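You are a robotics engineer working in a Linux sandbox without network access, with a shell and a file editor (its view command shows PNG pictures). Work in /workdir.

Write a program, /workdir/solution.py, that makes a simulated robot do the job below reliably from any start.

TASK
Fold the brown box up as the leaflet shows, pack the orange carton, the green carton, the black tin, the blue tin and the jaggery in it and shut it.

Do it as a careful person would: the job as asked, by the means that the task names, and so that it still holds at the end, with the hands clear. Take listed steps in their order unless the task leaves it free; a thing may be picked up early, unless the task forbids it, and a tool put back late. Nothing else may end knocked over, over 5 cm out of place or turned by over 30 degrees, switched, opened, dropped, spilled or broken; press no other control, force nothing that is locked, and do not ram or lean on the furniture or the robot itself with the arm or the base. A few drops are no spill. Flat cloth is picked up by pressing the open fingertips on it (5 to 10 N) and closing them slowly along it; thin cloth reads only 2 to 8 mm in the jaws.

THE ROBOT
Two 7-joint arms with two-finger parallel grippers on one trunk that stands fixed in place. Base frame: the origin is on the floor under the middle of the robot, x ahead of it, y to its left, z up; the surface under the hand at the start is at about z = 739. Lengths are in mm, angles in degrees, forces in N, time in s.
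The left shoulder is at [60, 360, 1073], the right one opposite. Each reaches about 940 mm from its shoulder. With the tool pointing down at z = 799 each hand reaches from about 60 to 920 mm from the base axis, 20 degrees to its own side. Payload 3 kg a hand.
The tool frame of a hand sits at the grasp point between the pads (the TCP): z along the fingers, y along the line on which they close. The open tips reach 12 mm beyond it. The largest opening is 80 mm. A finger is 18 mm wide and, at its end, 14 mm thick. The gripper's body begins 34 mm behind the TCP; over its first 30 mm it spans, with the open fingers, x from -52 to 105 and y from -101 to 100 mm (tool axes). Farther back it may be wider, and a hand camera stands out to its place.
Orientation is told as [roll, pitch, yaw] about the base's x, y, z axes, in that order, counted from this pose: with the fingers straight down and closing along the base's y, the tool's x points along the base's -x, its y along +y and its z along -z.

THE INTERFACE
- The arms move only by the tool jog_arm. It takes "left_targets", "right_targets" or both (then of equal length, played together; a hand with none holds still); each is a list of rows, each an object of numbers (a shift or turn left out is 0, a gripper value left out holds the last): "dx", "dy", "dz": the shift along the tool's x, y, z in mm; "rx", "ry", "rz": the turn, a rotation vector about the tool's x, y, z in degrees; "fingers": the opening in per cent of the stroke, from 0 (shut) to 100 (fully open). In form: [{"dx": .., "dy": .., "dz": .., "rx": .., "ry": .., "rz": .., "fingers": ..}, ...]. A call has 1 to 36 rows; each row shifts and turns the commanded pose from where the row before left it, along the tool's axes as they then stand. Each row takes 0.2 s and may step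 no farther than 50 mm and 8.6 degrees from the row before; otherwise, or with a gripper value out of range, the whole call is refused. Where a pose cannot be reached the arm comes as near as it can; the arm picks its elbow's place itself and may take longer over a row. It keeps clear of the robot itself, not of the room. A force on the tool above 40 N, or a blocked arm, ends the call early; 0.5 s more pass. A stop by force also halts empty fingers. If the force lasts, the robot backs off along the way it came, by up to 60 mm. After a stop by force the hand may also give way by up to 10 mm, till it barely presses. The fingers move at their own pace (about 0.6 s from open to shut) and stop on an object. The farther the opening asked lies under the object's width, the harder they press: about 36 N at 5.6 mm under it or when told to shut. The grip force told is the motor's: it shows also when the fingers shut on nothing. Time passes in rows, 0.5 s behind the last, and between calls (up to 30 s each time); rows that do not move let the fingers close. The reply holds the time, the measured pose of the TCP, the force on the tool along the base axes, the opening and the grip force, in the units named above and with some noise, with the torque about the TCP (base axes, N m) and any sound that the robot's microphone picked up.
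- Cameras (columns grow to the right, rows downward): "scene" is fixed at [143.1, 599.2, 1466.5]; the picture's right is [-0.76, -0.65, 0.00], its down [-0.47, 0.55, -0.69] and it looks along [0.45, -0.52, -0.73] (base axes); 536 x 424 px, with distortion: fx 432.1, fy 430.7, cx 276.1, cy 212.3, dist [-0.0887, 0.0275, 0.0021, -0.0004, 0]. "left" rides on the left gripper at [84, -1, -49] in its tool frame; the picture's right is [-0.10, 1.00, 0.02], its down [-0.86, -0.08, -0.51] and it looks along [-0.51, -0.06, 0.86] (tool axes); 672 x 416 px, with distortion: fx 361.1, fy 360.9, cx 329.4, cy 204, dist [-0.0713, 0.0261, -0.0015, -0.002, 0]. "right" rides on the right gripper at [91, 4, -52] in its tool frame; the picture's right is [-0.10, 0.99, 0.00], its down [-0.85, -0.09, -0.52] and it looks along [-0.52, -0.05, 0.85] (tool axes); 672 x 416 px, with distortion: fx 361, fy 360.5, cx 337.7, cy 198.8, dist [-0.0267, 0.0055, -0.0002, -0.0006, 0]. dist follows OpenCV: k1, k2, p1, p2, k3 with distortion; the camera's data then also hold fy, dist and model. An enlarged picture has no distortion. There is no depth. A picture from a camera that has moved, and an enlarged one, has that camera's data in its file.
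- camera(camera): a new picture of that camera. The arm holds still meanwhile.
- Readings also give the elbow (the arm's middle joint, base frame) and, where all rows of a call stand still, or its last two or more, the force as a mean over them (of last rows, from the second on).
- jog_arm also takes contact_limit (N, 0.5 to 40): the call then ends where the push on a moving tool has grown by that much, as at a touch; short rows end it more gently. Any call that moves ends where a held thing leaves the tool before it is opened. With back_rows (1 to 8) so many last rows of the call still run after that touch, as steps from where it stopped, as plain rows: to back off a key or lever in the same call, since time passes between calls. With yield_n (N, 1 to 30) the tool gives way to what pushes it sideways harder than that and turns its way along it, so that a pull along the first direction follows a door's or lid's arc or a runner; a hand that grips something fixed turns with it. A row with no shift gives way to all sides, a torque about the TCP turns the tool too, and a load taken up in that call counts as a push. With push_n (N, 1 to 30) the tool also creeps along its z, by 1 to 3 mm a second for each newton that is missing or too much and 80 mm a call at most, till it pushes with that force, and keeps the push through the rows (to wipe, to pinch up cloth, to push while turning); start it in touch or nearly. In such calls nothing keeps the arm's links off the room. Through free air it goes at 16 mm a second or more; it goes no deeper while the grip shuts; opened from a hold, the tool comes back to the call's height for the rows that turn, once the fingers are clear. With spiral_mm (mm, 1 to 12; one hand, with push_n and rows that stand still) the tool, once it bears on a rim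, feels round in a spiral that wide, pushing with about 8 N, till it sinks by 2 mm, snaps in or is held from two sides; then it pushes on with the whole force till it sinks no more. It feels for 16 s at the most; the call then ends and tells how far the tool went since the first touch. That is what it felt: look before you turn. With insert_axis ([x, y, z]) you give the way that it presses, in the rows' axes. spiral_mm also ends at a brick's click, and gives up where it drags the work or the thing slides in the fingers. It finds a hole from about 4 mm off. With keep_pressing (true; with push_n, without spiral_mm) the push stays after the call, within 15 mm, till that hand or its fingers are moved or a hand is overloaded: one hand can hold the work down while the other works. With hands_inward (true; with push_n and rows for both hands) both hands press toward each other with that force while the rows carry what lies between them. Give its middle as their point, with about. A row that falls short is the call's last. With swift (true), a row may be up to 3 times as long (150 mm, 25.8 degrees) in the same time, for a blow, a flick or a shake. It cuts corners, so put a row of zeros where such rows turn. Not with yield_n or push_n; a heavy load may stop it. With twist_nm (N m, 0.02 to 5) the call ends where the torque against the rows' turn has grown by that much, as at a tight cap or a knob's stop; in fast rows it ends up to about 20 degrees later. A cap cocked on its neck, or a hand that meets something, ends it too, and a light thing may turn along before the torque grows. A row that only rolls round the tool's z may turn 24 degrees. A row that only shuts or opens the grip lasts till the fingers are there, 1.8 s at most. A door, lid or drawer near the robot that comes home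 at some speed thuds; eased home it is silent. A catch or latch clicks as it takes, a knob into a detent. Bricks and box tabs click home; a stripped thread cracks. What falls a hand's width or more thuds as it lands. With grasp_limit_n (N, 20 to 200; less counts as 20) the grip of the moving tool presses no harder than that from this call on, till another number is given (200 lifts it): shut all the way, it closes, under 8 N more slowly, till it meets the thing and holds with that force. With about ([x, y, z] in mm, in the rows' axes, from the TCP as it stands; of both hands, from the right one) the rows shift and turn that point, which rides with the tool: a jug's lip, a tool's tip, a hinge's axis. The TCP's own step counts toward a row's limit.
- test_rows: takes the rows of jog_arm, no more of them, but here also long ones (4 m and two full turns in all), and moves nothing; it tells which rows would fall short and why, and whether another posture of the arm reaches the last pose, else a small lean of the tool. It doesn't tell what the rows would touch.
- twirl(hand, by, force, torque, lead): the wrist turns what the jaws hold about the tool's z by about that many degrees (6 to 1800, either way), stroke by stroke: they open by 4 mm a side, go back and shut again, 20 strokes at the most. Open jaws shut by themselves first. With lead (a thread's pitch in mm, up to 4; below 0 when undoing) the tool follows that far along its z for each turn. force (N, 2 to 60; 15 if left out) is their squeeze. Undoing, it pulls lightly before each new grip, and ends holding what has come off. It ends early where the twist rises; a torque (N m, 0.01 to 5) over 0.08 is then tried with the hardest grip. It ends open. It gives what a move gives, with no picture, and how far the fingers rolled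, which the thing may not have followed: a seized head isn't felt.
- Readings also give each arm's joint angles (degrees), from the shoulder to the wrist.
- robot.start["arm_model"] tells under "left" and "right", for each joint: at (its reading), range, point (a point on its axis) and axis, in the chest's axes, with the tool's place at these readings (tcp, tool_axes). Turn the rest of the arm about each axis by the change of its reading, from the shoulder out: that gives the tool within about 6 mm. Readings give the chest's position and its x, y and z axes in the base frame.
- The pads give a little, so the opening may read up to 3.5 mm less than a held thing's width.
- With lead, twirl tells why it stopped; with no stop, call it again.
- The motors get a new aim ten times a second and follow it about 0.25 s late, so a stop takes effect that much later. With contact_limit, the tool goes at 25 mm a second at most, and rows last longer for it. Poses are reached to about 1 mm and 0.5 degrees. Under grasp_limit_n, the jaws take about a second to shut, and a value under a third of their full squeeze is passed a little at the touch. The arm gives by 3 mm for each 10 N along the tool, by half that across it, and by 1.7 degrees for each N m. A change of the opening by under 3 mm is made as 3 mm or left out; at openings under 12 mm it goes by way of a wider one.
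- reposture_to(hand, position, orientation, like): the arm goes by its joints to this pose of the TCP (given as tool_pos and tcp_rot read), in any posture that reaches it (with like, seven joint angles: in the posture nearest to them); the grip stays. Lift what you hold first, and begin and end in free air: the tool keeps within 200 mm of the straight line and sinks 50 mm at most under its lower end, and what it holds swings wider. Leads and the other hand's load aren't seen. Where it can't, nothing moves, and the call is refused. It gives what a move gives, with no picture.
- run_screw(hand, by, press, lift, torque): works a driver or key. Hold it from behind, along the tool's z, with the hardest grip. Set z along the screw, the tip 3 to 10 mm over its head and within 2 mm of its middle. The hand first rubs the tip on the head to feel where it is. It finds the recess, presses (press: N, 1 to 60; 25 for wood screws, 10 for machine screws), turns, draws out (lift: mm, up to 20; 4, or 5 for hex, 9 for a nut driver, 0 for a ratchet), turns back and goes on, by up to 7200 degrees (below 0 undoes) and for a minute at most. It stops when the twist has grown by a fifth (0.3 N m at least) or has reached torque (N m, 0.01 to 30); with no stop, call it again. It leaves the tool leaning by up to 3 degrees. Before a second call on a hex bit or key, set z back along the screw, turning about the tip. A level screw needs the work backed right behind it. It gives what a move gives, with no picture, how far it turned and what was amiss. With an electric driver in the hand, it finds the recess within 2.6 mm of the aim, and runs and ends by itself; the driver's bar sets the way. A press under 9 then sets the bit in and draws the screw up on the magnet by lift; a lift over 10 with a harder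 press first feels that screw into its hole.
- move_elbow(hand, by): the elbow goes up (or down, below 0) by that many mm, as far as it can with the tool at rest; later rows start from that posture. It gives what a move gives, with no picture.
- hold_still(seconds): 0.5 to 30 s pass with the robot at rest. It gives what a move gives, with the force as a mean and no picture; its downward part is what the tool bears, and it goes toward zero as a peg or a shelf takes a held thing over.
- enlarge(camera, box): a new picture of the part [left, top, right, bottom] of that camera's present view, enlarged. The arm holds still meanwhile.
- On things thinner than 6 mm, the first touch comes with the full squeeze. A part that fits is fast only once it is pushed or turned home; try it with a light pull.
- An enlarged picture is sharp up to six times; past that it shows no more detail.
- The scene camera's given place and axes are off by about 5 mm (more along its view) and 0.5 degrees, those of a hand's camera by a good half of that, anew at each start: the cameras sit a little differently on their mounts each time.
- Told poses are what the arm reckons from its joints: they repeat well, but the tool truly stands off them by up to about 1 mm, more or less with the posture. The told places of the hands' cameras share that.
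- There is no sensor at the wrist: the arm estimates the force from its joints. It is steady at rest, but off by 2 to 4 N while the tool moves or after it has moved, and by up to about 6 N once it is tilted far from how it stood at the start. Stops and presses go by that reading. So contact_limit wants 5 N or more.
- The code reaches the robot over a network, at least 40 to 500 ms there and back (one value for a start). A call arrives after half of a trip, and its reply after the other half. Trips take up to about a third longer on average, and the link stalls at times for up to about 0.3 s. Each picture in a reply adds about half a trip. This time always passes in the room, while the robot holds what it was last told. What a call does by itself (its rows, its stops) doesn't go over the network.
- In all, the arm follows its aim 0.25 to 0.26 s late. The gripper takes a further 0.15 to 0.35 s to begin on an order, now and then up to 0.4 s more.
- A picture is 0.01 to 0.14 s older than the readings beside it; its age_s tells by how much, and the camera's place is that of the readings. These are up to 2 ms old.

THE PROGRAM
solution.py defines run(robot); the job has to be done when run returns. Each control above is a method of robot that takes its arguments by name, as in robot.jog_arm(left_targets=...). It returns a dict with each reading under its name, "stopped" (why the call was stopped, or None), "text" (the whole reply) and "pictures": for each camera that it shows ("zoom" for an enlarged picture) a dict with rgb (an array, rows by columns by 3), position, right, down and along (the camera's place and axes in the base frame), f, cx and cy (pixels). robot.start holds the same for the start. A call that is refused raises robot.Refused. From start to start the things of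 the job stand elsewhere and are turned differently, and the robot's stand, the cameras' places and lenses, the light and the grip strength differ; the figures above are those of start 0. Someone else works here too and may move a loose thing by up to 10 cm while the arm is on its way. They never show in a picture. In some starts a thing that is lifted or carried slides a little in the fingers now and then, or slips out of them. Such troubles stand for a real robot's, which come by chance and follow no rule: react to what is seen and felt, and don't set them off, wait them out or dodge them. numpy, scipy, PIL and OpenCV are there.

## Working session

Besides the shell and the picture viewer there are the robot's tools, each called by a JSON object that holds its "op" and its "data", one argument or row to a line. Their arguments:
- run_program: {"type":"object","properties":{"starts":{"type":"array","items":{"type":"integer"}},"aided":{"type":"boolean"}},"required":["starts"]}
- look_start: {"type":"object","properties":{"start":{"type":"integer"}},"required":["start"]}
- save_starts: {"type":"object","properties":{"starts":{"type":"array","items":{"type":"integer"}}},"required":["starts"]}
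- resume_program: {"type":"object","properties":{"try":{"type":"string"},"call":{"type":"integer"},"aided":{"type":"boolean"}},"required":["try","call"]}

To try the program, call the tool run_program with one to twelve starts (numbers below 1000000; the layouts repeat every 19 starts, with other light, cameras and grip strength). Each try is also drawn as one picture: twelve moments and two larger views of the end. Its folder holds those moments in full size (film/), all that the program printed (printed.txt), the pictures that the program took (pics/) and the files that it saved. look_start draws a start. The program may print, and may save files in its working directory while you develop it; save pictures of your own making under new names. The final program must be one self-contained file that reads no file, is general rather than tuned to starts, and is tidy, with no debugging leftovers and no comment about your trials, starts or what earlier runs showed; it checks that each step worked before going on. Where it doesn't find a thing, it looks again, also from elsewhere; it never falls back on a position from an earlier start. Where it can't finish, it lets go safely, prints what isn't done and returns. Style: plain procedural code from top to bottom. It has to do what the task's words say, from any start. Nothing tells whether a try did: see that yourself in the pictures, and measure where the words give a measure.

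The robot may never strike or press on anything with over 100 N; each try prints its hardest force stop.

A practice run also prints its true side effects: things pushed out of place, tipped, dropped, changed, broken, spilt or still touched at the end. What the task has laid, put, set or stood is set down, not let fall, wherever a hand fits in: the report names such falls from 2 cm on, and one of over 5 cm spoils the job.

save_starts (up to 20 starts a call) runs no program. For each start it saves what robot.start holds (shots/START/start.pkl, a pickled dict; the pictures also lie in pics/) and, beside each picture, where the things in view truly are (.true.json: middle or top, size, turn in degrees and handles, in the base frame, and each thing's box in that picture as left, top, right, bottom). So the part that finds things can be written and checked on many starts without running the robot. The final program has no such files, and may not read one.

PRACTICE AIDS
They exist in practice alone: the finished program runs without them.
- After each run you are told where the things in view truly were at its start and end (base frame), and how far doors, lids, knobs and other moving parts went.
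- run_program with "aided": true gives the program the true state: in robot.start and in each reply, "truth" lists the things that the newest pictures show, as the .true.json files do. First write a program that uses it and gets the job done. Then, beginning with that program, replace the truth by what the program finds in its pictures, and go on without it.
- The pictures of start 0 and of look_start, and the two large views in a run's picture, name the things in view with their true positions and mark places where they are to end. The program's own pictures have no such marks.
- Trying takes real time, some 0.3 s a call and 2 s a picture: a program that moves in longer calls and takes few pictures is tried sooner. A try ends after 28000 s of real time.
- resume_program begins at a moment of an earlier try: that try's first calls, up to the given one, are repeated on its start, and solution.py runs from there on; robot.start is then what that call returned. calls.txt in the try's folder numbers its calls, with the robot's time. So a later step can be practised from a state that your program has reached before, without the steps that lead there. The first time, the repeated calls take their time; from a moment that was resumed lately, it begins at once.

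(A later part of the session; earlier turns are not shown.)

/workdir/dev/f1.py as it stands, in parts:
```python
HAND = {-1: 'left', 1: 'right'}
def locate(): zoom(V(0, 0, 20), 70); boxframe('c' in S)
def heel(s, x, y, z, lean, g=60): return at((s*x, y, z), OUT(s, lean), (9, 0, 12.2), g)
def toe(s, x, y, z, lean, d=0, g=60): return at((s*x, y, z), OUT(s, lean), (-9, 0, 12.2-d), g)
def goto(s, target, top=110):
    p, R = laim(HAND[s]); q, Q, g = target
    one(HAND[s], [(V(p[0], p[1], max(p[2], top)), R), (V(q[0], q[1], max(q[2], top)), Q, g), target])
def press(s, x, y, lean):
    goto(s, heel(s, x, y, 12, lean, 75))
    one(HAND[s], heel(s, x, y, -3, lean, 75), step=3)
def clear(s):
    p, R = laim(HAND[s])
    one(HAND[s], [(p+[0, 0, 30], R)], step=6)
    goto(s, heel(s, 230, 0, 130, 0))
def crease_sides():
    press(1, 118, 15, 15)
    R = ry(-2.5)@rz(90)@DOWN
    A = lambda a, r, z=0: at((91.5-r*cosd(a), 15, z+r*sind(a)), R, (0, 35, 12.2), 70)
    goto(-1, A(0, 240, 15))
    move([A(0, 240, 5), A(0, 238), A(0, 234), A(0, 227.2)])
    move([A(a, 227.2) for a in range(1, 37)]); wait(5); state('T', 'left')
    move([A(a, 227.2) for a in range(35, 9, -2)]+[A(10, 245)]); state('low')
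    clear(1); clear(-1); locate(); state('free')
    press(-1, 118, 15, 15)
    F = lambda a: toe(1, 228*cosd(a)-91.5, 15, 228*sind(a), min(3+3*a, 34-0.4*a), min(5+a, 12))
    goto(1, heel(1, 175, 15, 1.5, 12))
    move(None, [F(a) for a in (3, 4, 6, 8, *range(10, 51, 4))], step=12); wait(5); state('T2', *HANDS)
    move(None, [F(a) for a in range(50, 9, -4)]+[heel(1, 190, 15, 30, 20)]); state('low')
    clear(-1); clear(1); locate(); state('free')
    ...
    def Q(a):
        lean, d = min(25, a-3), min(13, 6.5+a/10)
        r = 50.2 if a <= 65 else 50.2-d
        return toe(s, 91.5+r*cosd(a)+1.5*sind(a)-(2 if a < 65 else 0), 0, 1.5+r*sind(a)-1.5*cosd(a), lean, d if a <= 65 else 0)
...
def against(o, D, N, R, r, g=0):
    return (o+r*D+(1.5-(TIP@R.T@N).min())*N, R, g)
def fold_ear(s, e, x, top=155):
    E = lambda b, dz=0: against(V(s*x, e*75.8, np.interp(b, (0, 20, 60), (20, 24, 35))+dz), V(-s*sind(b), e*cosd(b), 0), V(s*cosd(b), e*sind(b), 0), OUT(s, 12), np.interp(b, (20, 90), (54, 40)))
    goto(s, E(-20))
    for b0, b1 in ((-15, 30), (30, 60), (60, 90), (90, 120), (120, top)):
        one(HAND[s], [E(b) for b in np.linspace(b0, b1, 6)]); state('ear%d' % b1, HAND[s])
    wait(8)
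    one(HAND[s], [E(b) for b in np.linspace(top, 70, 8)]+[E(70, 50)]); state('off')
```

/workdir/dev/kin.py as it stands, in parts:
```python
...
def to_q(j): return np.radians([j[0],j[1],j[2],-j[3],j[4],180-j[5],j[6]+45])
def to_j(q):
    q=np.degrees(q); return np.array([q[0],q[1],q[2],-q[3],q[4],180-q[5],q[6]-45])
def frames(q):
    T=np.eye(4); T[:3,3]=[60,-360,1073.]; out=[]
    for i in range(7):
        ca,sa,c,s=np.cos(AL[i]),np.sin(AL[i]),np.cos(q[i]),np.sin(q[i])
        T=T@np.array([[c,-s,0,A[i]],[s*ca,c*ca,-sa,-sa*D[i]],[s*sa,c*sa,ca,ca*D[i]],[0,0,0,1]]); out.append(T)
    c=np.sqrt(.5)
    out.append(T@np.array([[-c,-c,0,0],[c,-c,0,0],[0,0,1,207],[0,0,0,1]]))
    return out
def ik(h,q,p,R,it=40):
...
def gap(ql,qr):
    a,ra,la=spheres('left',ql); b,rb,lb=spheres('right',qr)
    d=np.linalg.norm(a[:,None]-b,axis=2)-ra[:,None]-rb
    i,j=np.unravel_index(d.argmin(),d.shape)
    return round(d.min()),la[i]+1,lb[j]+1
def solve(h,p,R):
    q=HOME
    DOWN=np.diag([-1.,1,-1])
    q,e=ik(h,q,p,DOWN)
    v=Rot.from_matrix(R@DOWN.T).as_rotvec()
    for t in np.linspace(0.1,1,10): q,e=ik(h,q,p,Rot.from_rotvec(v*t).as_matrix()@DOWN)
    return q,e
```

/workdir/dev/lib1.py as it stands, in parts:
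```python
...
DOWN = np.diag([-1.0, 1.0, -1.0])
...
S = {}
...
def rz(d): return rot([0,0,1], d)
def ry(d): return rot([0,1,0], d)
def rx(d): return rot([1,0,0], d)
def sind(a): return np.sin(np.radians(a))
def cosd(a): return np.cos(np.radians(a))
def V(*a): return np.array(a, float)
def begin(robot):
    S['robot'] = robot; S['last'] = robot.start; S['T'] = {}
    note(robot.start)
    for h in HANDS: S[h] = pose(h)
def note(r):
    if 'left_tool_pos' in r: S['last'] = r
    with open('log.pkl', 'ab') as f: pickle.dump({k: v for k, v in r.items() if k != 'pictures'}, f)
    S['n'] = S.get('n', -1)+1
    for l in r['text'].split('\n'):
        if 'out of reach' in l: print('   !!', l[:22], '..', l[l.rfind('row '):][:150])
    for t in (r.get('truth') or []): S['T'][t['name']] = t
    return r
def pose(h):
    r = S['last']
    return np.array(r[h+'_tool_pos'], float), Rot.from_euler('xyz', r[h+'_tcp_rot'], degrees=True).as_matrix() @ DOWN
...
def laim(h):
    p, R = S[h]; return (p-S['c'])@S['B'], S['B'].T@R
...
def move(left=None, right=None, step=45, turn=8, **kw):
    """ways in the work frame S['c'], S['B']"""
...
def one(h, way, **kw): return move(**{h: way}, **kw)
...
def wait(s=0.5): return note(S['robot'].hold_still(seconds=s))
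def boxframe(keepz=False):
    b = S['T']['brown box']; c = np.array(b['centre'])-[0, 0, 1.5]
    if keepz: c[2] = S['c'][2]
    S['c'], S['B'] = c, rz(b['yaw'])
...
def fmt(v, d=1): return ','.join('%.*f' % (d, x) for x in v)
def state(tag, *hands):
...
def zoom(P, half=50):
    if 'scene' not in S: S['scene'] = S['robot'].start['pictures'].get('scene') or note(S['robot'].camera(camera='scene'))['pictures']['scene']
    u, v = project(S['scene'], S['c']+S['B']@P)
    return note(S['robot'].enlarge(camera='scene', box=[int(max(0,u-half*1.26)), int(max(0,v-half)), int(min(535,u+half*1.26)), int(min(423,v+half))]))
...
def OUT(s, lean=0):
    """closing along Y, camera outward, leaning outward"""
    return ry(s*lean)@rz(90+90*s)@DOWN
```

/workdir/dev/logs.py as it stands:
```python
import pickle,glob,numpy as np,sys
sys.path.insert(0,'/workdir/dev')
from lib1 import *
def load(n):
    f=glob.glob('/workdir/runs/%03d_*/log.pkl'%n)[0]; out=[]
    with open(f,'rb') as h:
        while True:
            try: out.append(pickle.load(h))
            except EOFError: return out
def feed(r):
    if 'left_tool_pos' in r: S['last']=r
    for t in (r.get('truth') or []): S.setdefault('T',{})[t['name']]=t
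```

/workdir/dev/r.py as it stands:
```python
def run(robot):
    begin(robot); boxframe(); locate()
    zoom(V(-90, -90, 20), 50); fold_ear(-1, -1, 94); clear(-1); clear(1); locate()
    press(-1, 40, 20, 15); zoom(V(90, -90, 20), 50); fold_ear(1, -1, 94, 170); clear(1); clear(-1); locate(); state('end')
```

```bash
cd /workdir && cat >> dev/kin.py <<'EOF'
def near(h,p,R,like):
    """posture nearest to like (joint readings)"""
    q,e=solve(h,p,R); l=to_q(like)
    for k in range(25):
        F=frames(q); E=F[7]
        J=np.array([np.r_[np.cross(T[:3,2],E[:3,3]-T[:3,3])/300,T[:3,2]] for T in F[:7]]).T
        n=np.linalg.svd(J)[2][-1]; s=np.clip(0.7*n@(l-q),-.2,.2)
        if abs(s)<3e-3: break
        q,e=ik(h,q+s*n,p,R)
    return q,e
EOF
python3 - <<'EOF'
import sys; sys.path.insert(0,'/workdir/dev')
from logs import *
import kin
exec(open('/workdir/dev/f1.py').read())
for like in ([0,20,0,130,0,30,-70],[30,30,-30,130,30,30,-70],[55,45,-55,130,45,30,-70]):
  print(like)
  for c in ((450,110),(450,230),(600,110),(600,230)):
    c=V(*c,740); B=rz(-80); out=[]
    for s in (-1,1):
      for w,hd in ((toe(s,64,0,26,25),heel(-s,40,20,3,15)),((V(s*50,-85,25),rx(20)@OUT(s,12)),heel(-s,40,30,3,15)),((V(s*50,85,25),rx(-20)@OUT(s,12)),heel(-s,40,-30,3,15))):
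        q={}
        for h,t in ((HAND[s],w),(HAND[-s],hd)): q[h],e=kin.near(h,c+B@t[0],B@t[1],like)
        out.append(kin.gap(q['left'],q['right']))
    print(c,out,np.round(kin.to_j(q['left'])),np.round(kin.to_j(q['right'])))
EOF
```

```text
[0, 20, 0, 130, 0, 30, -70]
[450. 110. 740.] [(37, 8, 8), (48, 8, 8), (42, 8, 8), (37, 8, 8), (42, 8, 8), (42, 8, 8)] [ -3.  28.  29. 154.   1.  -7. -60.] [ 22.  51.  19.  90.   6.  53. -67.]
[450. 230. 740.] [(37, 8, 8), (61, 8, 8), (42, 8, 8), (37, 8, 8), (42, 8, 8), (42, 8, 8)] [-29.  26.  33. 161. -10.  -6. -70.] [ 34.  66.  17.  61.   6.  64. -58.]
[600. 110. 740.] [(37, 8, 8), (42, 8, 8), (42, 8, 8), (37, 8, 8), (42, 8, 8), (42, 8, 8)] [  0.  36.  21. 129.   8.  10. -71.] [ 24.  80.  16.  33.   2.  81. -69.]
[600. 230. 740.] [(37, 8, 8), (42, 8, 8), (42, 8, 8), (36, 5, 5), (38, 5, 7), (48, 8, 8)] [-17.  33.  24. 134.   8.  11. -84.] [ 32.  82.  17.  29.   1.  78. -62.]
[30, 30, -30, 130, 30, 30, -70]
[450. 110. 740.] [(29, 5, 5), (45, 6, 5), (42, 8, 8), (-30, 5, 5), (30, 5, 7), (42, 8, 8)] [ -3.  28.  32. 154.  19.  -7. -74.] [ 42.  50.  -5.  89.  29.  57. -79.]
[450. 230. 740.] [(22, 5, 5), (55, 6, 5), (42, 8, 8), (14, 5, 5), (42, 8, 8), (42, 8, 8)] [-29.  26.  36. 161.   6.  -6. -82.] [ 48.  65.  -6.  60.  29.  67. -67.]
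[600. 110. 740.] [(-9, 5, 5), (39, 7, 5), (42, 8, 8), (-22, 5, 5), (32, 5, 7), (30, 5, 5)] [ 25.  34.   0. 126.  46.  17. -98.] [ 25.  81.  15.  31.   3.  82. -69.]
[600. 230. 740.] [(27, 5, 5), (42, 8, 8), (42, 8, 8), (-5, 5, 5), (31, 5, 7), (-6, 5, 5)] [  17.   31.   -4.  131.   52.   20. -115.] [ 32.  83.  18.  28.   0.  78. -62.]
[55, 45, -55, 130, 45, 30, -70]
[450. 110. 740.] [(4, 5, 5), (38, 7, 5), (42, 8, 8), (-55, 5, 5), (37, 5, 7), (42, 8, 8)] [ -3.  28.  34. 153.  31.  -7. -84.] [ 58.  53. -25.  88.  46.  64. -87.]
[450. 230. 740.] [(22, 5, 5), (45, 6, 5), (42, 8, 8), (-9, 5, 5), (42, 8, 8), (42, 8, 8)] [-29.  26.  39. 160.  16.  -6. -90.] [ 58.  68. -25.  59.  47.  73. -73.]
[600. 110. 740.] [(-25, 5, 5), (33, 7, 5), (42, 8, 8), (-44, 5, 5), (31, 5, 7), (5, 5, 5)] [  54.   38.  -28.  123.   70.   30. -112.] [ 25.  81.  15.  31.   3.  82. -69.]
[600. 230. 740.] [(20, 5, 5), (42, 8, 8), (36, 5, 6), (-16, 5, 5), (37, 5, 7), (-21, 5, 5)] [  46.   37.  -33.  128.   72.   34. -126.] [ 32.  83.  18.  28.   0.  78. -62.]
```

```bash
cd /workdir && python3 - <<'EOF'
s=open('dev/f1.py').read()
a=s.index('def goto('); b=s.index('def press(')
s=s[:a]+'''def goto(s, target, top=120):
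    h = HAND[s]
    p, R = laim(h); q, Q, g = target
    if p[2] < top-1: one(h, (V(p[0], p[1], top), R))
    above = V(q[0], q[1], max(q[2], top))
    like = [0, 20, 0, 130, -10, 30, -70]
    note(S['robot'].reposture_to(hand=h, position=(S['c']+S['B']@above).tolist(), orientation=Rot.from_matrix(S['B']@Q@DOWN).as_euler('xyz', degrees=True).tolist(), like=like))
    S[h] = (S['c']+S['B']@above, S['B']@Q)
    if S.get('verbose'): print('   ', h, fmt(S['last'][h+'_joint angles'], 0), fmt(pose(h)[0]-S[h][0]), [l for l in S['last']['text'].split('\\n') if not l.startswith(('left', 'right', 'c'))])
    one(h, [(above, Q, g)]*3+[target])
'''+s[b:]
s=s[:s.index('def fold_ear(')]+'''def fold_ear(s, e, x, top=155):
    E = lambda b, dz=0: against(V(s*x, e*75.8, np.interp(b, (0, 20, 60), (24, 26, 35))+dz), V(-s*sind(b), e*cosd(b), 0), V(s*cosd(b), e*sind(b), 0), rx(-20*e)@OUT(s, 12), np.interp(b, (20, 90), (54, 42)))
    goto(s, E(-20))
    for b0, b1 in ((-15, 30), (30, 90), (90, 120), (120, top)):
        one(HAND[s], [E(b) for b in np.linspace(b0, b1, 7)]); state('ear%d' % b1, HAND[s])
    wait(8)
    one(HAND[s], [E(b) for b in np.linspace(top, 70, 8)]+[E(70, 50)]); state('off')
'''
s=s.replace("goto(s, heel(s, 230, 0, 130, 0))","one(HAND[s], [(V(p[0], p[1], max(p[2]+30, 120)), R), (V(s*230, 0, 140), R)])")
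open('dev/f1.py','w').write(s)
open('dev/r.py','w').write('''def run(robot):
    begin(robot); boxframe(); locate(); S['verbose'] = 1
    zoom(V(-90, -90, 20), 50); fold_ear(-1, -1, 94, 160); clear(-1); clear(1); locate()
    press(-1, 40, 30, 15); zoom(V(90, -90, 20), 50); fold_ear(1, -1, 94, 175); clear(1); clear(-1); locate(); state('end')
''')
EOF
cat dev/lib1.py dev/f1.py dev/r.py > solution.py
```

```text
(no output)
```

{"op": "resume_program", "data": {
  "try": "036_start16",
  "call": 44,
  "aided": true
}}

```text
start 16: the program crashed; ended at 119 s after 5 calls; force stops 0; side effects: remedy box is still touched; picture: runs/038_start16/film.png
truly, at the start (base frame, mm): brown box middle [518.0, 111.0, 740.0], turned -86.0 degrees; orange carton middle [744.0, -231.0, 756.0], turned 180.0 degrees; brown box inside top [520.0, 111.0, 742.0], turned -86.0 degrees; green carton middle [721.0, -153.0, 756.0], turned 133.0 degrees; black tin middle [598.0, -153.0, 756.0], turned 74.0 degrees; blue tin middle [646.0, -273.0, 756.0], turned 70.0 degrees; jaggery middle [525.0, -240.0, 757.0], turned -138.0 degrees; yellow towel middle [407.0, -579.0, 759.0], its own corners [[430.0, -688.0, 739.0], [479.0, -633.0, 753.0], [352.0, -453.0, 739.0], [437.0, -653.0, 782.0]], 18% lying open; remedy board middle [633.0, -220.0, 742.0], turned -79.0 degrees; brown box front wall middle [414.0, 103.0, 740.0], turned to -0.0 degrees (shut 90.0, open 0.0); brown box back wall middle [622.0, 118.0, 740.0], turned to -0.0 degrees (shut 90.0, open 0.0); brown box right side middle [527.0, -5.0, 740.0], turned to 0.0 degrees (shut 90.0, open 0.0); brown box left side middle [510.0, 227.0, 740.0], turned to 0.0 degrees (shut 90.0, open 0.0); brown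 box wall top middle [386.0, 101.0, 740.0], turned to -0.0 degrees (shut 90.0, open 0.0); brown box right front ear middle [422.0, -13.0, 740.0], turned to -0.0 degrees (shut 90.0, open 0.0); brown box left front ear middle [405.0, 220.0, 740.0], turned to -0.0 degrees (shut 90.0, open 0.0)
truly, at the end (base frame, mm): brown box middle [520.0, 113.0, 740.0], turned -86.0 degrees; black tin middle [598.0, -153.0, 756.0], turned 74.0 degrees; brown box right side middle [527.0, 17.0, 765.0], turned to 80.0 degrees (shut 90.0, open 0.0); brown box back wall middle [624.0, 120.0, 740.0], turned to 0.0 degrees (shut 90.0, open 0.0); brown box right back ear middle [631.0, 24.0, 765.0], turned to -1.2 degrees (shut 90.0, open 0.0); brown box left side middle [514.0, 208.0, 765.0], turned to 80.0 degrees (shut 90.0, open 0.0); brown box front wall middle [416.0, 105.0, 740.0], turned to 0.1 degrees (shut 90.0, open 0.0); brown box right front ear middle [423.0, 9.0, 765.0], turned to -1.2 degrees (shut 90.0, open 0.0); brown box left front ear middle [409.0, 201.0, 765.0], turned to -1.2 degrees (shut 90.0, open 0.0); brown box left back ear middle [617.0, 216.0, 765.0], turned to -1.2 degrees (shut 90.0, open 0.0); brown box wall top middle [388.0, 103.0, 740.0], turned to -0.0 degrees (shut 90.0, open 0.0); brown box inner wall middle [360.0, 101.0, 740.0], turned to -0.0 degrees (shut 90.0, open 0.0); brown box lid middle [723.0, 127.0, 740.0], turned to -0.0 degrees (shut 90.0, open 0.0); brown box left lid wing middle [719.0, 233.0, 741.0], turned to 1.4 degrees (shut 90.0, open 0.0); brown box lid flap middle [817.0, 134.0, 740.0], turned to 0.0 degrees (shut 90.0, open 0.0); remedy board middle [633.0, -220.0, 742.0], turned -79.0 degrees
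truly, parts that move: brown box front wall turns from 90 (shut) to 0 (open) degrees: -0 at the start, -0 to 0.1 on the way, 0.1 at the end; brown box back wall turns from 90 (shut) to 0 (open) degrees: -0 at the start, -0 to -0 on the way, 0 at the end; brown box right side turns from 90 (shut) to 0 (open) degrees: 0 at the start, 0 to 80 on the way, 80 at the end; brown box left side turns from 90 (shut) to 0 (open) degrees: 0 at the start, 0 to 80 on the way, 80 at the end; brown box wall top turns from 90 (shut) to 0 (open) degrees: -0 at the start, -0 to -0 on the way, -0 at the end; brown box right front ear turns from 90 (shut) to 0 (open) degrees: -0 at the start, -1.2 to -0 on the way, -1.2 at the end; brown box left front ear turns from 90 (shut) to 0 (open) degrees: -0 at the start, -1.2 to -0 on the way, -1.2 at the end; brown box right back ear turns from 90 (shut) to 0 (open) degrees: -1.2 at the start, -1.2 to -1.2 on the way, -1.2 at the end
Traceback (most recent call last):
  File "solution.py", line 164, in run
    zoom(V(-90, -90, 20), 50); fold_ear(-1, -1, 94, 160); clear(-1); clear(1); locate()
                               ~~~~~~~~^^^^^^^^^^^^^^^^^
  File "solution.py", line 157, in fold_ear
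    goto(s, E(-20))
    ~~~~^^^^^^^^^^^
  File "solution.py", line 118, in goto
    note(S['robot'].reposture_to(hand=h, position=(S['c']+S['B']@above).tolist(), orientation=Rot.from_matrix(S['B']@Q@DOWN).as_euler('xyz', degrees=True).tolist(), like=like))
         ~~~~~~~~~~~~~~~~~~~~~~~^^^^^^^^^^^^^^^^^^^^^^^^^^^^^^^^^^^^^^^^^^^^^^^^^^^^^^^^^^^^^^^^^^^^^^^^^^^^^^^^^^^^^^^^^^^^^^^^^^^^^^^^^^^^^^^^^^^^^^^^^^^^^^^^^^^^^^^^^^^^^^^
Refused: it found no way there; nothing moved
```

```bash
cd /workdir && cat > dev/r.py <<'EOF'
def run(robot):
    begin(robot); boxframe()
    def tryit(tag, h, p, Q, like, exact=False):
        P, R = S['c']+S['B']@V(*p), S['B']@Q
        if exact: like = [float(v) for v in to_j(near(h, P, R, like)[0])]
        kw = {} if like is None else {'like': like}
        t = S['last']['clock']
        try:
            r = note(robot.reposture_to(hand=h, position=P.tolist(), orientation=Rot.from_matrix(R@DOWN).as_euler('xyz', degrees=True).tolist(), **kw))
            print(tag, like and fmt(like, 0), '->', fmt(r[h+'_joint angles'], 0), 'err', fmt(pose(h)[0]-P), 'dt %.1f' % (r['clock']-t), r['stopped'], gap(to_q(r['left_joint angles']), to_q(r['right_joint angles'])), [l for l in r['text'].split('\n') if not l.startswith(('left', 'right', 'c'))])
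        except robot.Refused as e: print(tag, like and fmt(like, 0), 'refused', e)
    L = [0, 20, 0, 130, -10, 30, -70]
    move((V(-180, 0, 120), OUT(-1, 20)))
    tryit('park', 'left', (-230, 0, 140), OUT(-1, 20), L)
    tryit('park exact', 'left', (-230, 0, 140), OUT(-1, 20), L, True)
    Q = rx(20)@OUT(-1, 12)
    tryit('ear', 'left', (-125, -120, 120), Q, L)
    tryit('ear exact', 'left', (-125, -120, 120), Q, L, True)
    tryit('ear none', 'left', (-125, -120, 120), Q, None)
    tryit('ear high', 'left', (-125, -120, 200), Q, L)
    tryit('ear high exact', 'left', (-125, -120, 200), Q, L, True)
    tryit('close', 'left', (-80, 0, 120), OUT(-1, 25), L, True)
    tryit('close', 'left', (-80, 0, 120), OUT(-1, 25), L)
    for by in (100, -20, -20, 100):
        try: r = note(robot.move_elbow(hand='left', by=by)); print(by, fmt(r['left_joint angles'], 0), r['left_elbow'], r['stopped'])
        except robot.Refused as e: print(by, e)
EOF
cat dev/lib1.py dev/f1.py dev/kin.py dev/r.py > solution.py
```

```text
(no output)
```

{"op": "resume_program", "data": {
  "try": "036_start16",
  "call": 44,
  "aided": true
}}

```text
start 16: the program ran to its end; ended at 143 s after 14 calls; force stops 0; side effects: remedy box is still touched; picture: runs/039_start16/film.png
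truly, at the start (base frame, mm): brown box middle [518.0, 111.0, 740.0], turned -86.0 degrees; orange carton middle [744.0, -231.0, 756.0], turned 180.0 degrees; brown box inside top [520.0, 111.0, 742.0], turned -86.0 degrees; green carton middle [721.0, -153.0, 756.0], turned 133.0 degrees; black tin middle [598.0, -153.0, 756.0], turned 74.0 degrees; blue tin middle [646.0, -273.0, 756.0], turned 70.0 degrees; jaggery middle [525.0, -240.0, 757.0], turned -138.0 degrees; yellow towel middle [407.0, -579.0, 759.0], its own corners [[430.0, -688.0, 739.0], [479.0, -633.0, 753.0], [352.0, -453.0, 739.0], [437.0, -653.0, 782.0]], 18% lying open; remedy board middle [633.0, -220.0, 742.0], turned -79.0 degrees; brown box front wall middle [414.0, 103.0, 740.0], turned to -0.0 degrees (shut 90.0, open 0.0); brown box back wall middle [622.0, 118.0, 740.0], turned to -0.0 degrees (shut 90.0, open 0.0); brown box right side middle [527.0, -5.0, 740.0], turned to 0.0 degrees (shut 90.0, open 0.0); brown box left side middle [510.0, 227.0, 740.0], turned to 0.0 degrees (shut 90.0, open 0.0); brown box wall top middle [386.0, 101.0, 740.0], turned to -0.0 degrees (shut 90.0, open 0.0); brown box right front ear middle [422.0, -13.0, 740.0], turned to -0.0 degrees (shut 90.0, open 0.0); brown box left front ear middle [405.0, 220.0, 740.0], turned to -0.0 degrees (shut 90.0, open 0.0)
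truly, at the end (base frame, mm): brown box middle [521.0, 113.0, 740.0], turned -86.0 degrees; brown box inside top [522.0, 113.0, 742.0], turned -86.0 degrees; brown box right side middle [527.0, 17.0, 765.0], turned to 80.0 degrees (shut 90.0, open 0.0); brown box back wall middle [625.0, 120.0, 740.0], turned to 0.0 degrees (shut 90.0, open 0.0); brown box left side middle [514.0, 209.0, 765.0], turned to 80.0 degrees (shut 90.0, open 0.0); brown box right back ear middle [631.0, 24.0, 765.0], turned to -1.2 degrees (shut 90.0, open 0.0); brown box front wall middle [417.0, 105.0, 740.0], turned to 0.1 degrees (shut 90.0, open 0.0); brown box right front ear middle [423.0, 9.0, 765.0], turned to -1.2 degrees (shut 90.0, open 0.0); brown box left front ear middle [409.0, 202.0, 765.0], turned to -1.2 degrees (shut 90.0, open 0.0); brown box left back ear middle [617.0, 217.0, 765.0], turned to -1.2 degrees (shut 90.0, open 0.0); brown box wall top middle [388.0, 103.0, 740.0], turned to -0.0 degrees (shut 90.0, open 0.0); brown box inner wall middle [360.0, 101.0, 740.0], turned to -0.0 degrees (shut 90.0, open 0.0); brown box lid middle [723.0, 128.0, 740.0], turned to -0.0 degrees (shut 90.0, open 0.0); brown box left lid wing middle [719.0, 234.0, 741.0], turned to 1.4 degrees (shut 90.0, open 0.0); brown box lid flap middle [818.0, 134.0, 740.0], turned to 0.0 degrees (shut 90.0, open 0.0); remedy board middle [633.0, -220.0, 742.0], turned -79.0 degrees
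truly, parts that move: brown box front wall turns from 90 (shut) to 0 (open) degrees: -0 at the start, -0 to 0.1 on the way, 0.1 at the end; brown box back wall turns from 90 (shut) to 0 (open) degrees: -0 at the start, -0 to -0 on the way, 0 at the end; brown box right side turns from 90 (shut) to 0 (open) degrees: 0 at the start, 0 to 80 on the way, 80 at the end; brown box left side turns from 90 (shut) to 0 (open) degrees: 0 at the start, 0 to 80 on the way, 80 at the end; brown box wall top turns from 90 (shut) to 0 (open) degrees: -0 at the start, -0 to -0 on the way, -0 at the end; brown box right front ear turns from 90 (shut) to 0 (open) degrees: -0 at the start, -1.2 to -0 on the way, -1.2 at the end; brown box left front ear turns from 90 (shut) to 0 (open) degrees: -0 at the start, -1.2 to -0 on the way, -1.2 at the end; brown box right back ear turns from 90 (shut) to 0 (open) degrees: -1.2 at the start, -1.2 to -1.2 on the way, -1.2 at the end
park 0,20,0,130,-10,30,-70 -> -43,6,41,147,32,32,-115 err -0.1,-0.0,0.1 dt 2.1 None (211, 8, 8) []
park exact -5,4,4,147,37,34,-119 -> -10,4,8,146,36,34,-119 err 0.1,-0.2,0.4 dt 1.9 None (211, 8, 8) []
ear 0,20,0,130,-10,30,-70 refused it found no way there; nothing moved
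ear exact -89,40,85,164,-109,27,6 refused it found no way there; nothing moved
ear none None -> -49,-34,91,164,109,27,-144 err -0.6,-0.1,0.6 dt 3.4 None (99, 5, 5) []
ear high 0,20,0,130,-10,30,-70 -> 49,-29,-45,172,-58,12,-28 err -0.1,-0.5,0.4 dt 4.6 None (123, 8, 5) []
ear high exact 27,-26,-7,174,1,5,-69 -> 10,-25,23,173,50,10,-103 err 0.0,0.1,-0.4 dt 3.4 None (124, 8, 5) []
close -6,12,24,142,48,25,-113 -> -6,12,23,142,48,25,-113 err 0.3,0.3,-0.4 dt 1.9 None (64, 8, 8) []
close 0,20,0,130,-10,30,-70 -> -32,17,49,144,35,20,-104 err -0.2,-0.0,-0.4 dt 1.5 None (63, 8, 8) []
   !! left hand out of reach .. row 1
100 -12,13,30,142,46,24,-112 [206.1, 350.0, 1365.0] None
-20 -46,22,60,145,17,17,-91 [220.9, 424.1, 1349.9] None
-20 -54,28,64,146,-3,16,-76 [226.9, 462.0, 1334.0] None
   !! left hand out of reach .. row 1
100 -36,18,52,144,32,19,-101 [215.1, 392.0, 1359.0] None
```

```bash
cd /workdir && python3 - <<'EOF'
s=open('dev/f1.py').read()
a=s.index('def goto('); b=s.index('def crease_sides(')
s=s[:a]+'''def goto(s, target, top=110):
    p, R = laim(HAND[s]); q, Q, g = target
    one(HAND[s], [(V(p[0], p[1], max(p[2], top)), R), (V(q[0], q[1], max(q[2], top)), Q, g), target])
def press(s, x, y, lean):
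    goto(s, heel(s, x, y, 12, lean, 75))
    one(HAND[s], heel(s, x, y, -3, lean, 75), step=3)
def clear(s, top=110):
    h = HAND[s]
    p, R = laim(h)
    one(h, [(p+[0, 0, 10], R), (p+[0, 0, 25], R), (V(p[0], p[1], max(p[2]+25, top)), R), (V(s*230, 0, top+30), OUT(s))])
    P, R = S[h]
    try: note(S['robot'].reposture_to(hand=h, position=P.tolist(), orientation=Rot.from_matrix(R@DOWN).as_euler('xyz', degrees=True).tolist(), like=[-30, 30, 55, 135, -30, 30, -55]))
    except S['robot'].Refused as e: print('refused', e)
def gp():
    r = S['last']; print('    gap', gap(to_q(r['left_joint angles']), to_q(r['right_joint angles'])), fmt(r['left_joint angles'], 0), '|', fmt(r['right_joint angles'], 0))
'''+s[b:]
s=s[:s.index('TIP = ')]+'''def finger(k, g): return np.array([(x, k*(g/2+y), z) for x in (-9, 9) for y, z in ((0, 12.2), (14, 12.2), (0, -10), (19, -10))])
def against(o, D, N, R, r, k, g):
    """finger k touches the face through o with direction D and normal N at radius r"""
    pts = finger(k, g)@R.T; tip = R@V(0, k*(g/2+7), 12.2); A = np.cross(D, N)
    return (o+(r-tip@D)*D+(1.5-(pts@N).min())*N-(tip@A)*A, R, g)
def fold_ear(w, s, e, x, top=155):
    R = ry(5*s)@rx(-20*e)@rz(-90*e)@DOWN
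    E = lambda b, dz=0: against(V(s*x, e*75.8, np.interp(b, (0, 20, 60), (11, 13, 24))+dz), V(-s*sind(b), e*cosd(b), 0), V(s*cosd(b), e*sind(b), 0), R, np.interp(b, (20, 90), (52, 42)), s*e, 40)
    goto(w, E(-17))
    for b0, b1 in ((-15, 30), (30, 90), (90, 120), (120, top)):
        one(HAND[w], [E(b) for b in np.linspace(b0, b1, 7)]); state('ear%d' % b1, HAND[w])
    wait(8); gp()
    one(HAND[w], [E(b) for b in np.linspace(top, 70, 8)]+[E(70, 50)]); state('off')
'''
open('dev/f1.py','w').write(s)
open('dev/r.py','w').write('''def run(robot):
    begin(robot); boxframe(); locate()
    clear(-1); clear(1); gp(); locate()
    press(-1, 40, 80, 15)
    zoom(V(-90, -90, 20), 50); fold_ear(1, -1, -1, 94, 160)
    zoom(V(90, -90, 20), 50); fold_ear(1, 1, -1, 94, 175); clear(1); clear(-1); locate(); state('end')
''')
EOF
cat dev/lib1.py dev/kin.py dev/f1.py dev/r.py > solution.py
```

```text
(no output)
```

{"op": "resume_program", "data": {
  "try": "036_start16",
  "call": 44,
  "aided": true
}}

```text
start 16: the program crashed; ended at 125 s after 6 calls; force stops 0; side effects: none; picture: runs/040_start16/film.png
truly, at the start (base frame, mm): brown box middle [518.0, 111.0, 740.0], turned -86.0 degrees; orange carton middle [744.0, -231.0, 756.0], turned 180.0 degrees; brown box inside top [520.0, 111.0, 742.0], turned -86.0 degrees; green carton middle [721.0, -153.0, 756.0], turned 133.0 degrees; black tin middle [598.0, -153.0, 756.0], turned 74.0 degrees; blue tin middle [646.0, -273.0, 756.0], turned 70.0 degrees; jaggery middle [525.0, -240.0, 757.0], turned -138.0 degrees; yellow towel middle [407.0, -579.0, 759.0], its own corners [[430.0, -688.0, 739.0], [479.0, -633.0, 753.0], [352.0, -453.0, 739.0], [437.0, -653.0, 782.0]], 18% lying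 open; remedy board middle [633.0, -220.0, 742.0], turned -79.0 degrees; brown box front wall middle [414.0, 103.0, 740.0], turned to -0.0 degrees (shut 90.0, open 0.0); brown box back wall middle [622.0, 118.0, 740.0], turned to -0.0 degrees (shut 90.0, open 0.0); brown box right side middle [527.0, -5.0, 740.0], turned to 0.0 degrees (shut 90.0, open 0.0); brown box left side middle [510.0, 227.0, 740.0], turned to 0.0 degrees (shut 90.0, open 0.0); brown box wall top middle [386.0, 101.0, 740.0], turned to -0.0 degrees (shut 90.0, open 0.0); brown box right front ear middle [422.0, -13.0, 740.0], turned to -0.0 degrees (shut 90.0, open 0.0); brown box left front ear middle [405.0, 220.0, 740.0], turned to -0.0 degrees (shut 90.0, open 0.0)
truly, at the end (base frame, mm): brown box middle [520.0, 113.0, 740.0], turned -86.0 degrees; brown box inside top [522.0, 113.0, 742.0], turned -86.0 degrees; green carton middle [721.0, -153.0, 756.0], turned 133.0 degrees; black tin middle [598.0, -153.0, 756.0], turned 74.0 degrees; jaggery middle [525.0, -240.0, 757.0], turned -138.0 degrees; brown box right side middle [527.0, 17.0, 765.0], turned to 80.0 degrees (shut 90.0, open 0.0); brown box left side middle [513.0, 208.0, 765.0], turned to 80.0 degrees (shut 90.0, open 0.0); remedy board middle [633.0, -220.0, 742.0], turned -79.0 degrees; brown box right back ear middle [631.0, 24.0, 765.0], turned to -1.2 degrees (shut 90.0, open 0.0); brown box right front ear middle [423.0, 9.0, 765.0], turned to -1.2 degrees (shut 90.0, open 0.0); brown box left back ear middle [617.0, 216.0, 765.0], turned to -1.2 degrees (shut 90.0, open 0.0); brown box left front ear middle [409.0, 201.0, 765.0], turned to -1.2 degrees (shut 90.0, open 0.0); brown box right lid wing middle [734.0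, 21.0, 741.0], turned to 1.4 degrees (shut 90.0, open 0.0); brown box left lid wing middle [719.0, 233.0, 741.0], turned to 1.4 degrees (shut 90.0, open 0.0); brown box front wall middle [416.0, 105.0, 740.0], turned to 0.1 degrees (shut 90.0, open 0.0); brown box back wall middle [624.0, 120.0, 740.0], turned to -0.0 degrees (shut 90.0, open 0.0)
truly, parts that move: brown box front wall turns from 90 (shut) to 0 (open) degrees: -0 at the start, -0 to 0.1 on the way, 0.1 at the end; brown box back wall turns from 90 (shut) to 0 (open) degrees: -0 at the start, -0 to -0 on the way, -0 at the end; brown box right side turns from 90 (shut) to 0 (open) degrees: 0 at the start, 0 to 80 on the way, 80 at the end; brown box left side turns from 90 (shut) to 0 (open) degrees: 0 at the start, 0 to 80 on the way, 80 at the end; brown box wall top turns from 90 (shut) to 0 (open) degrees: -0 at the start, -0 to -0 on the way, -0 at the end; brown box right front ear turns from 90 (shut) to 0 (open) degrees: -0 at the start, -1.2 to -0 on the way, -1.2 at the end; brown box left front ear turns from 90 (shut) to 0 (open) degrees: -0 at the start, -1.2 to -0 on the way, -1.2 at the end; brown box right back ear turns from 90 (shut) to 0 (open) degrees: -1.2 at the start, -1.2 to -1.2 on the way, -1.2 at the end
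Traceback (most recent call last):
  File "solution.py", line 223, in run
    clear(-1); clear(1); gp(); locate()
                         ~~^^
  File "solution.py", line 184, in gp
    r = S['last']; print('    gap', gap(to_q(r['left_joint angles']), to_q(r['right_joint angles'])), fmt(r['left_joint angles'], 0), '|', fmt(r['right_joint angles'], 0))
                                    ~~~^^^^^^^^^^^^^^^^^^^^^^^^^^^^^^^^^^^^^^^^^^^^^^^^^^^^^^^^^^^^^
  File "solution.py", line 145, in gap
    a,ra,la=spheres('left',ql); b,rb,lb=spheres('right',qr)
            ~~~~~~~^^^^^^^^^^^
  File "solution.py", line 142, in spheres
    F=frames(q); L=SPH+[(7,c,r) for c,r in HAND]
                                    ^^^
TypeError: cannot unpack non-iterable int object
```

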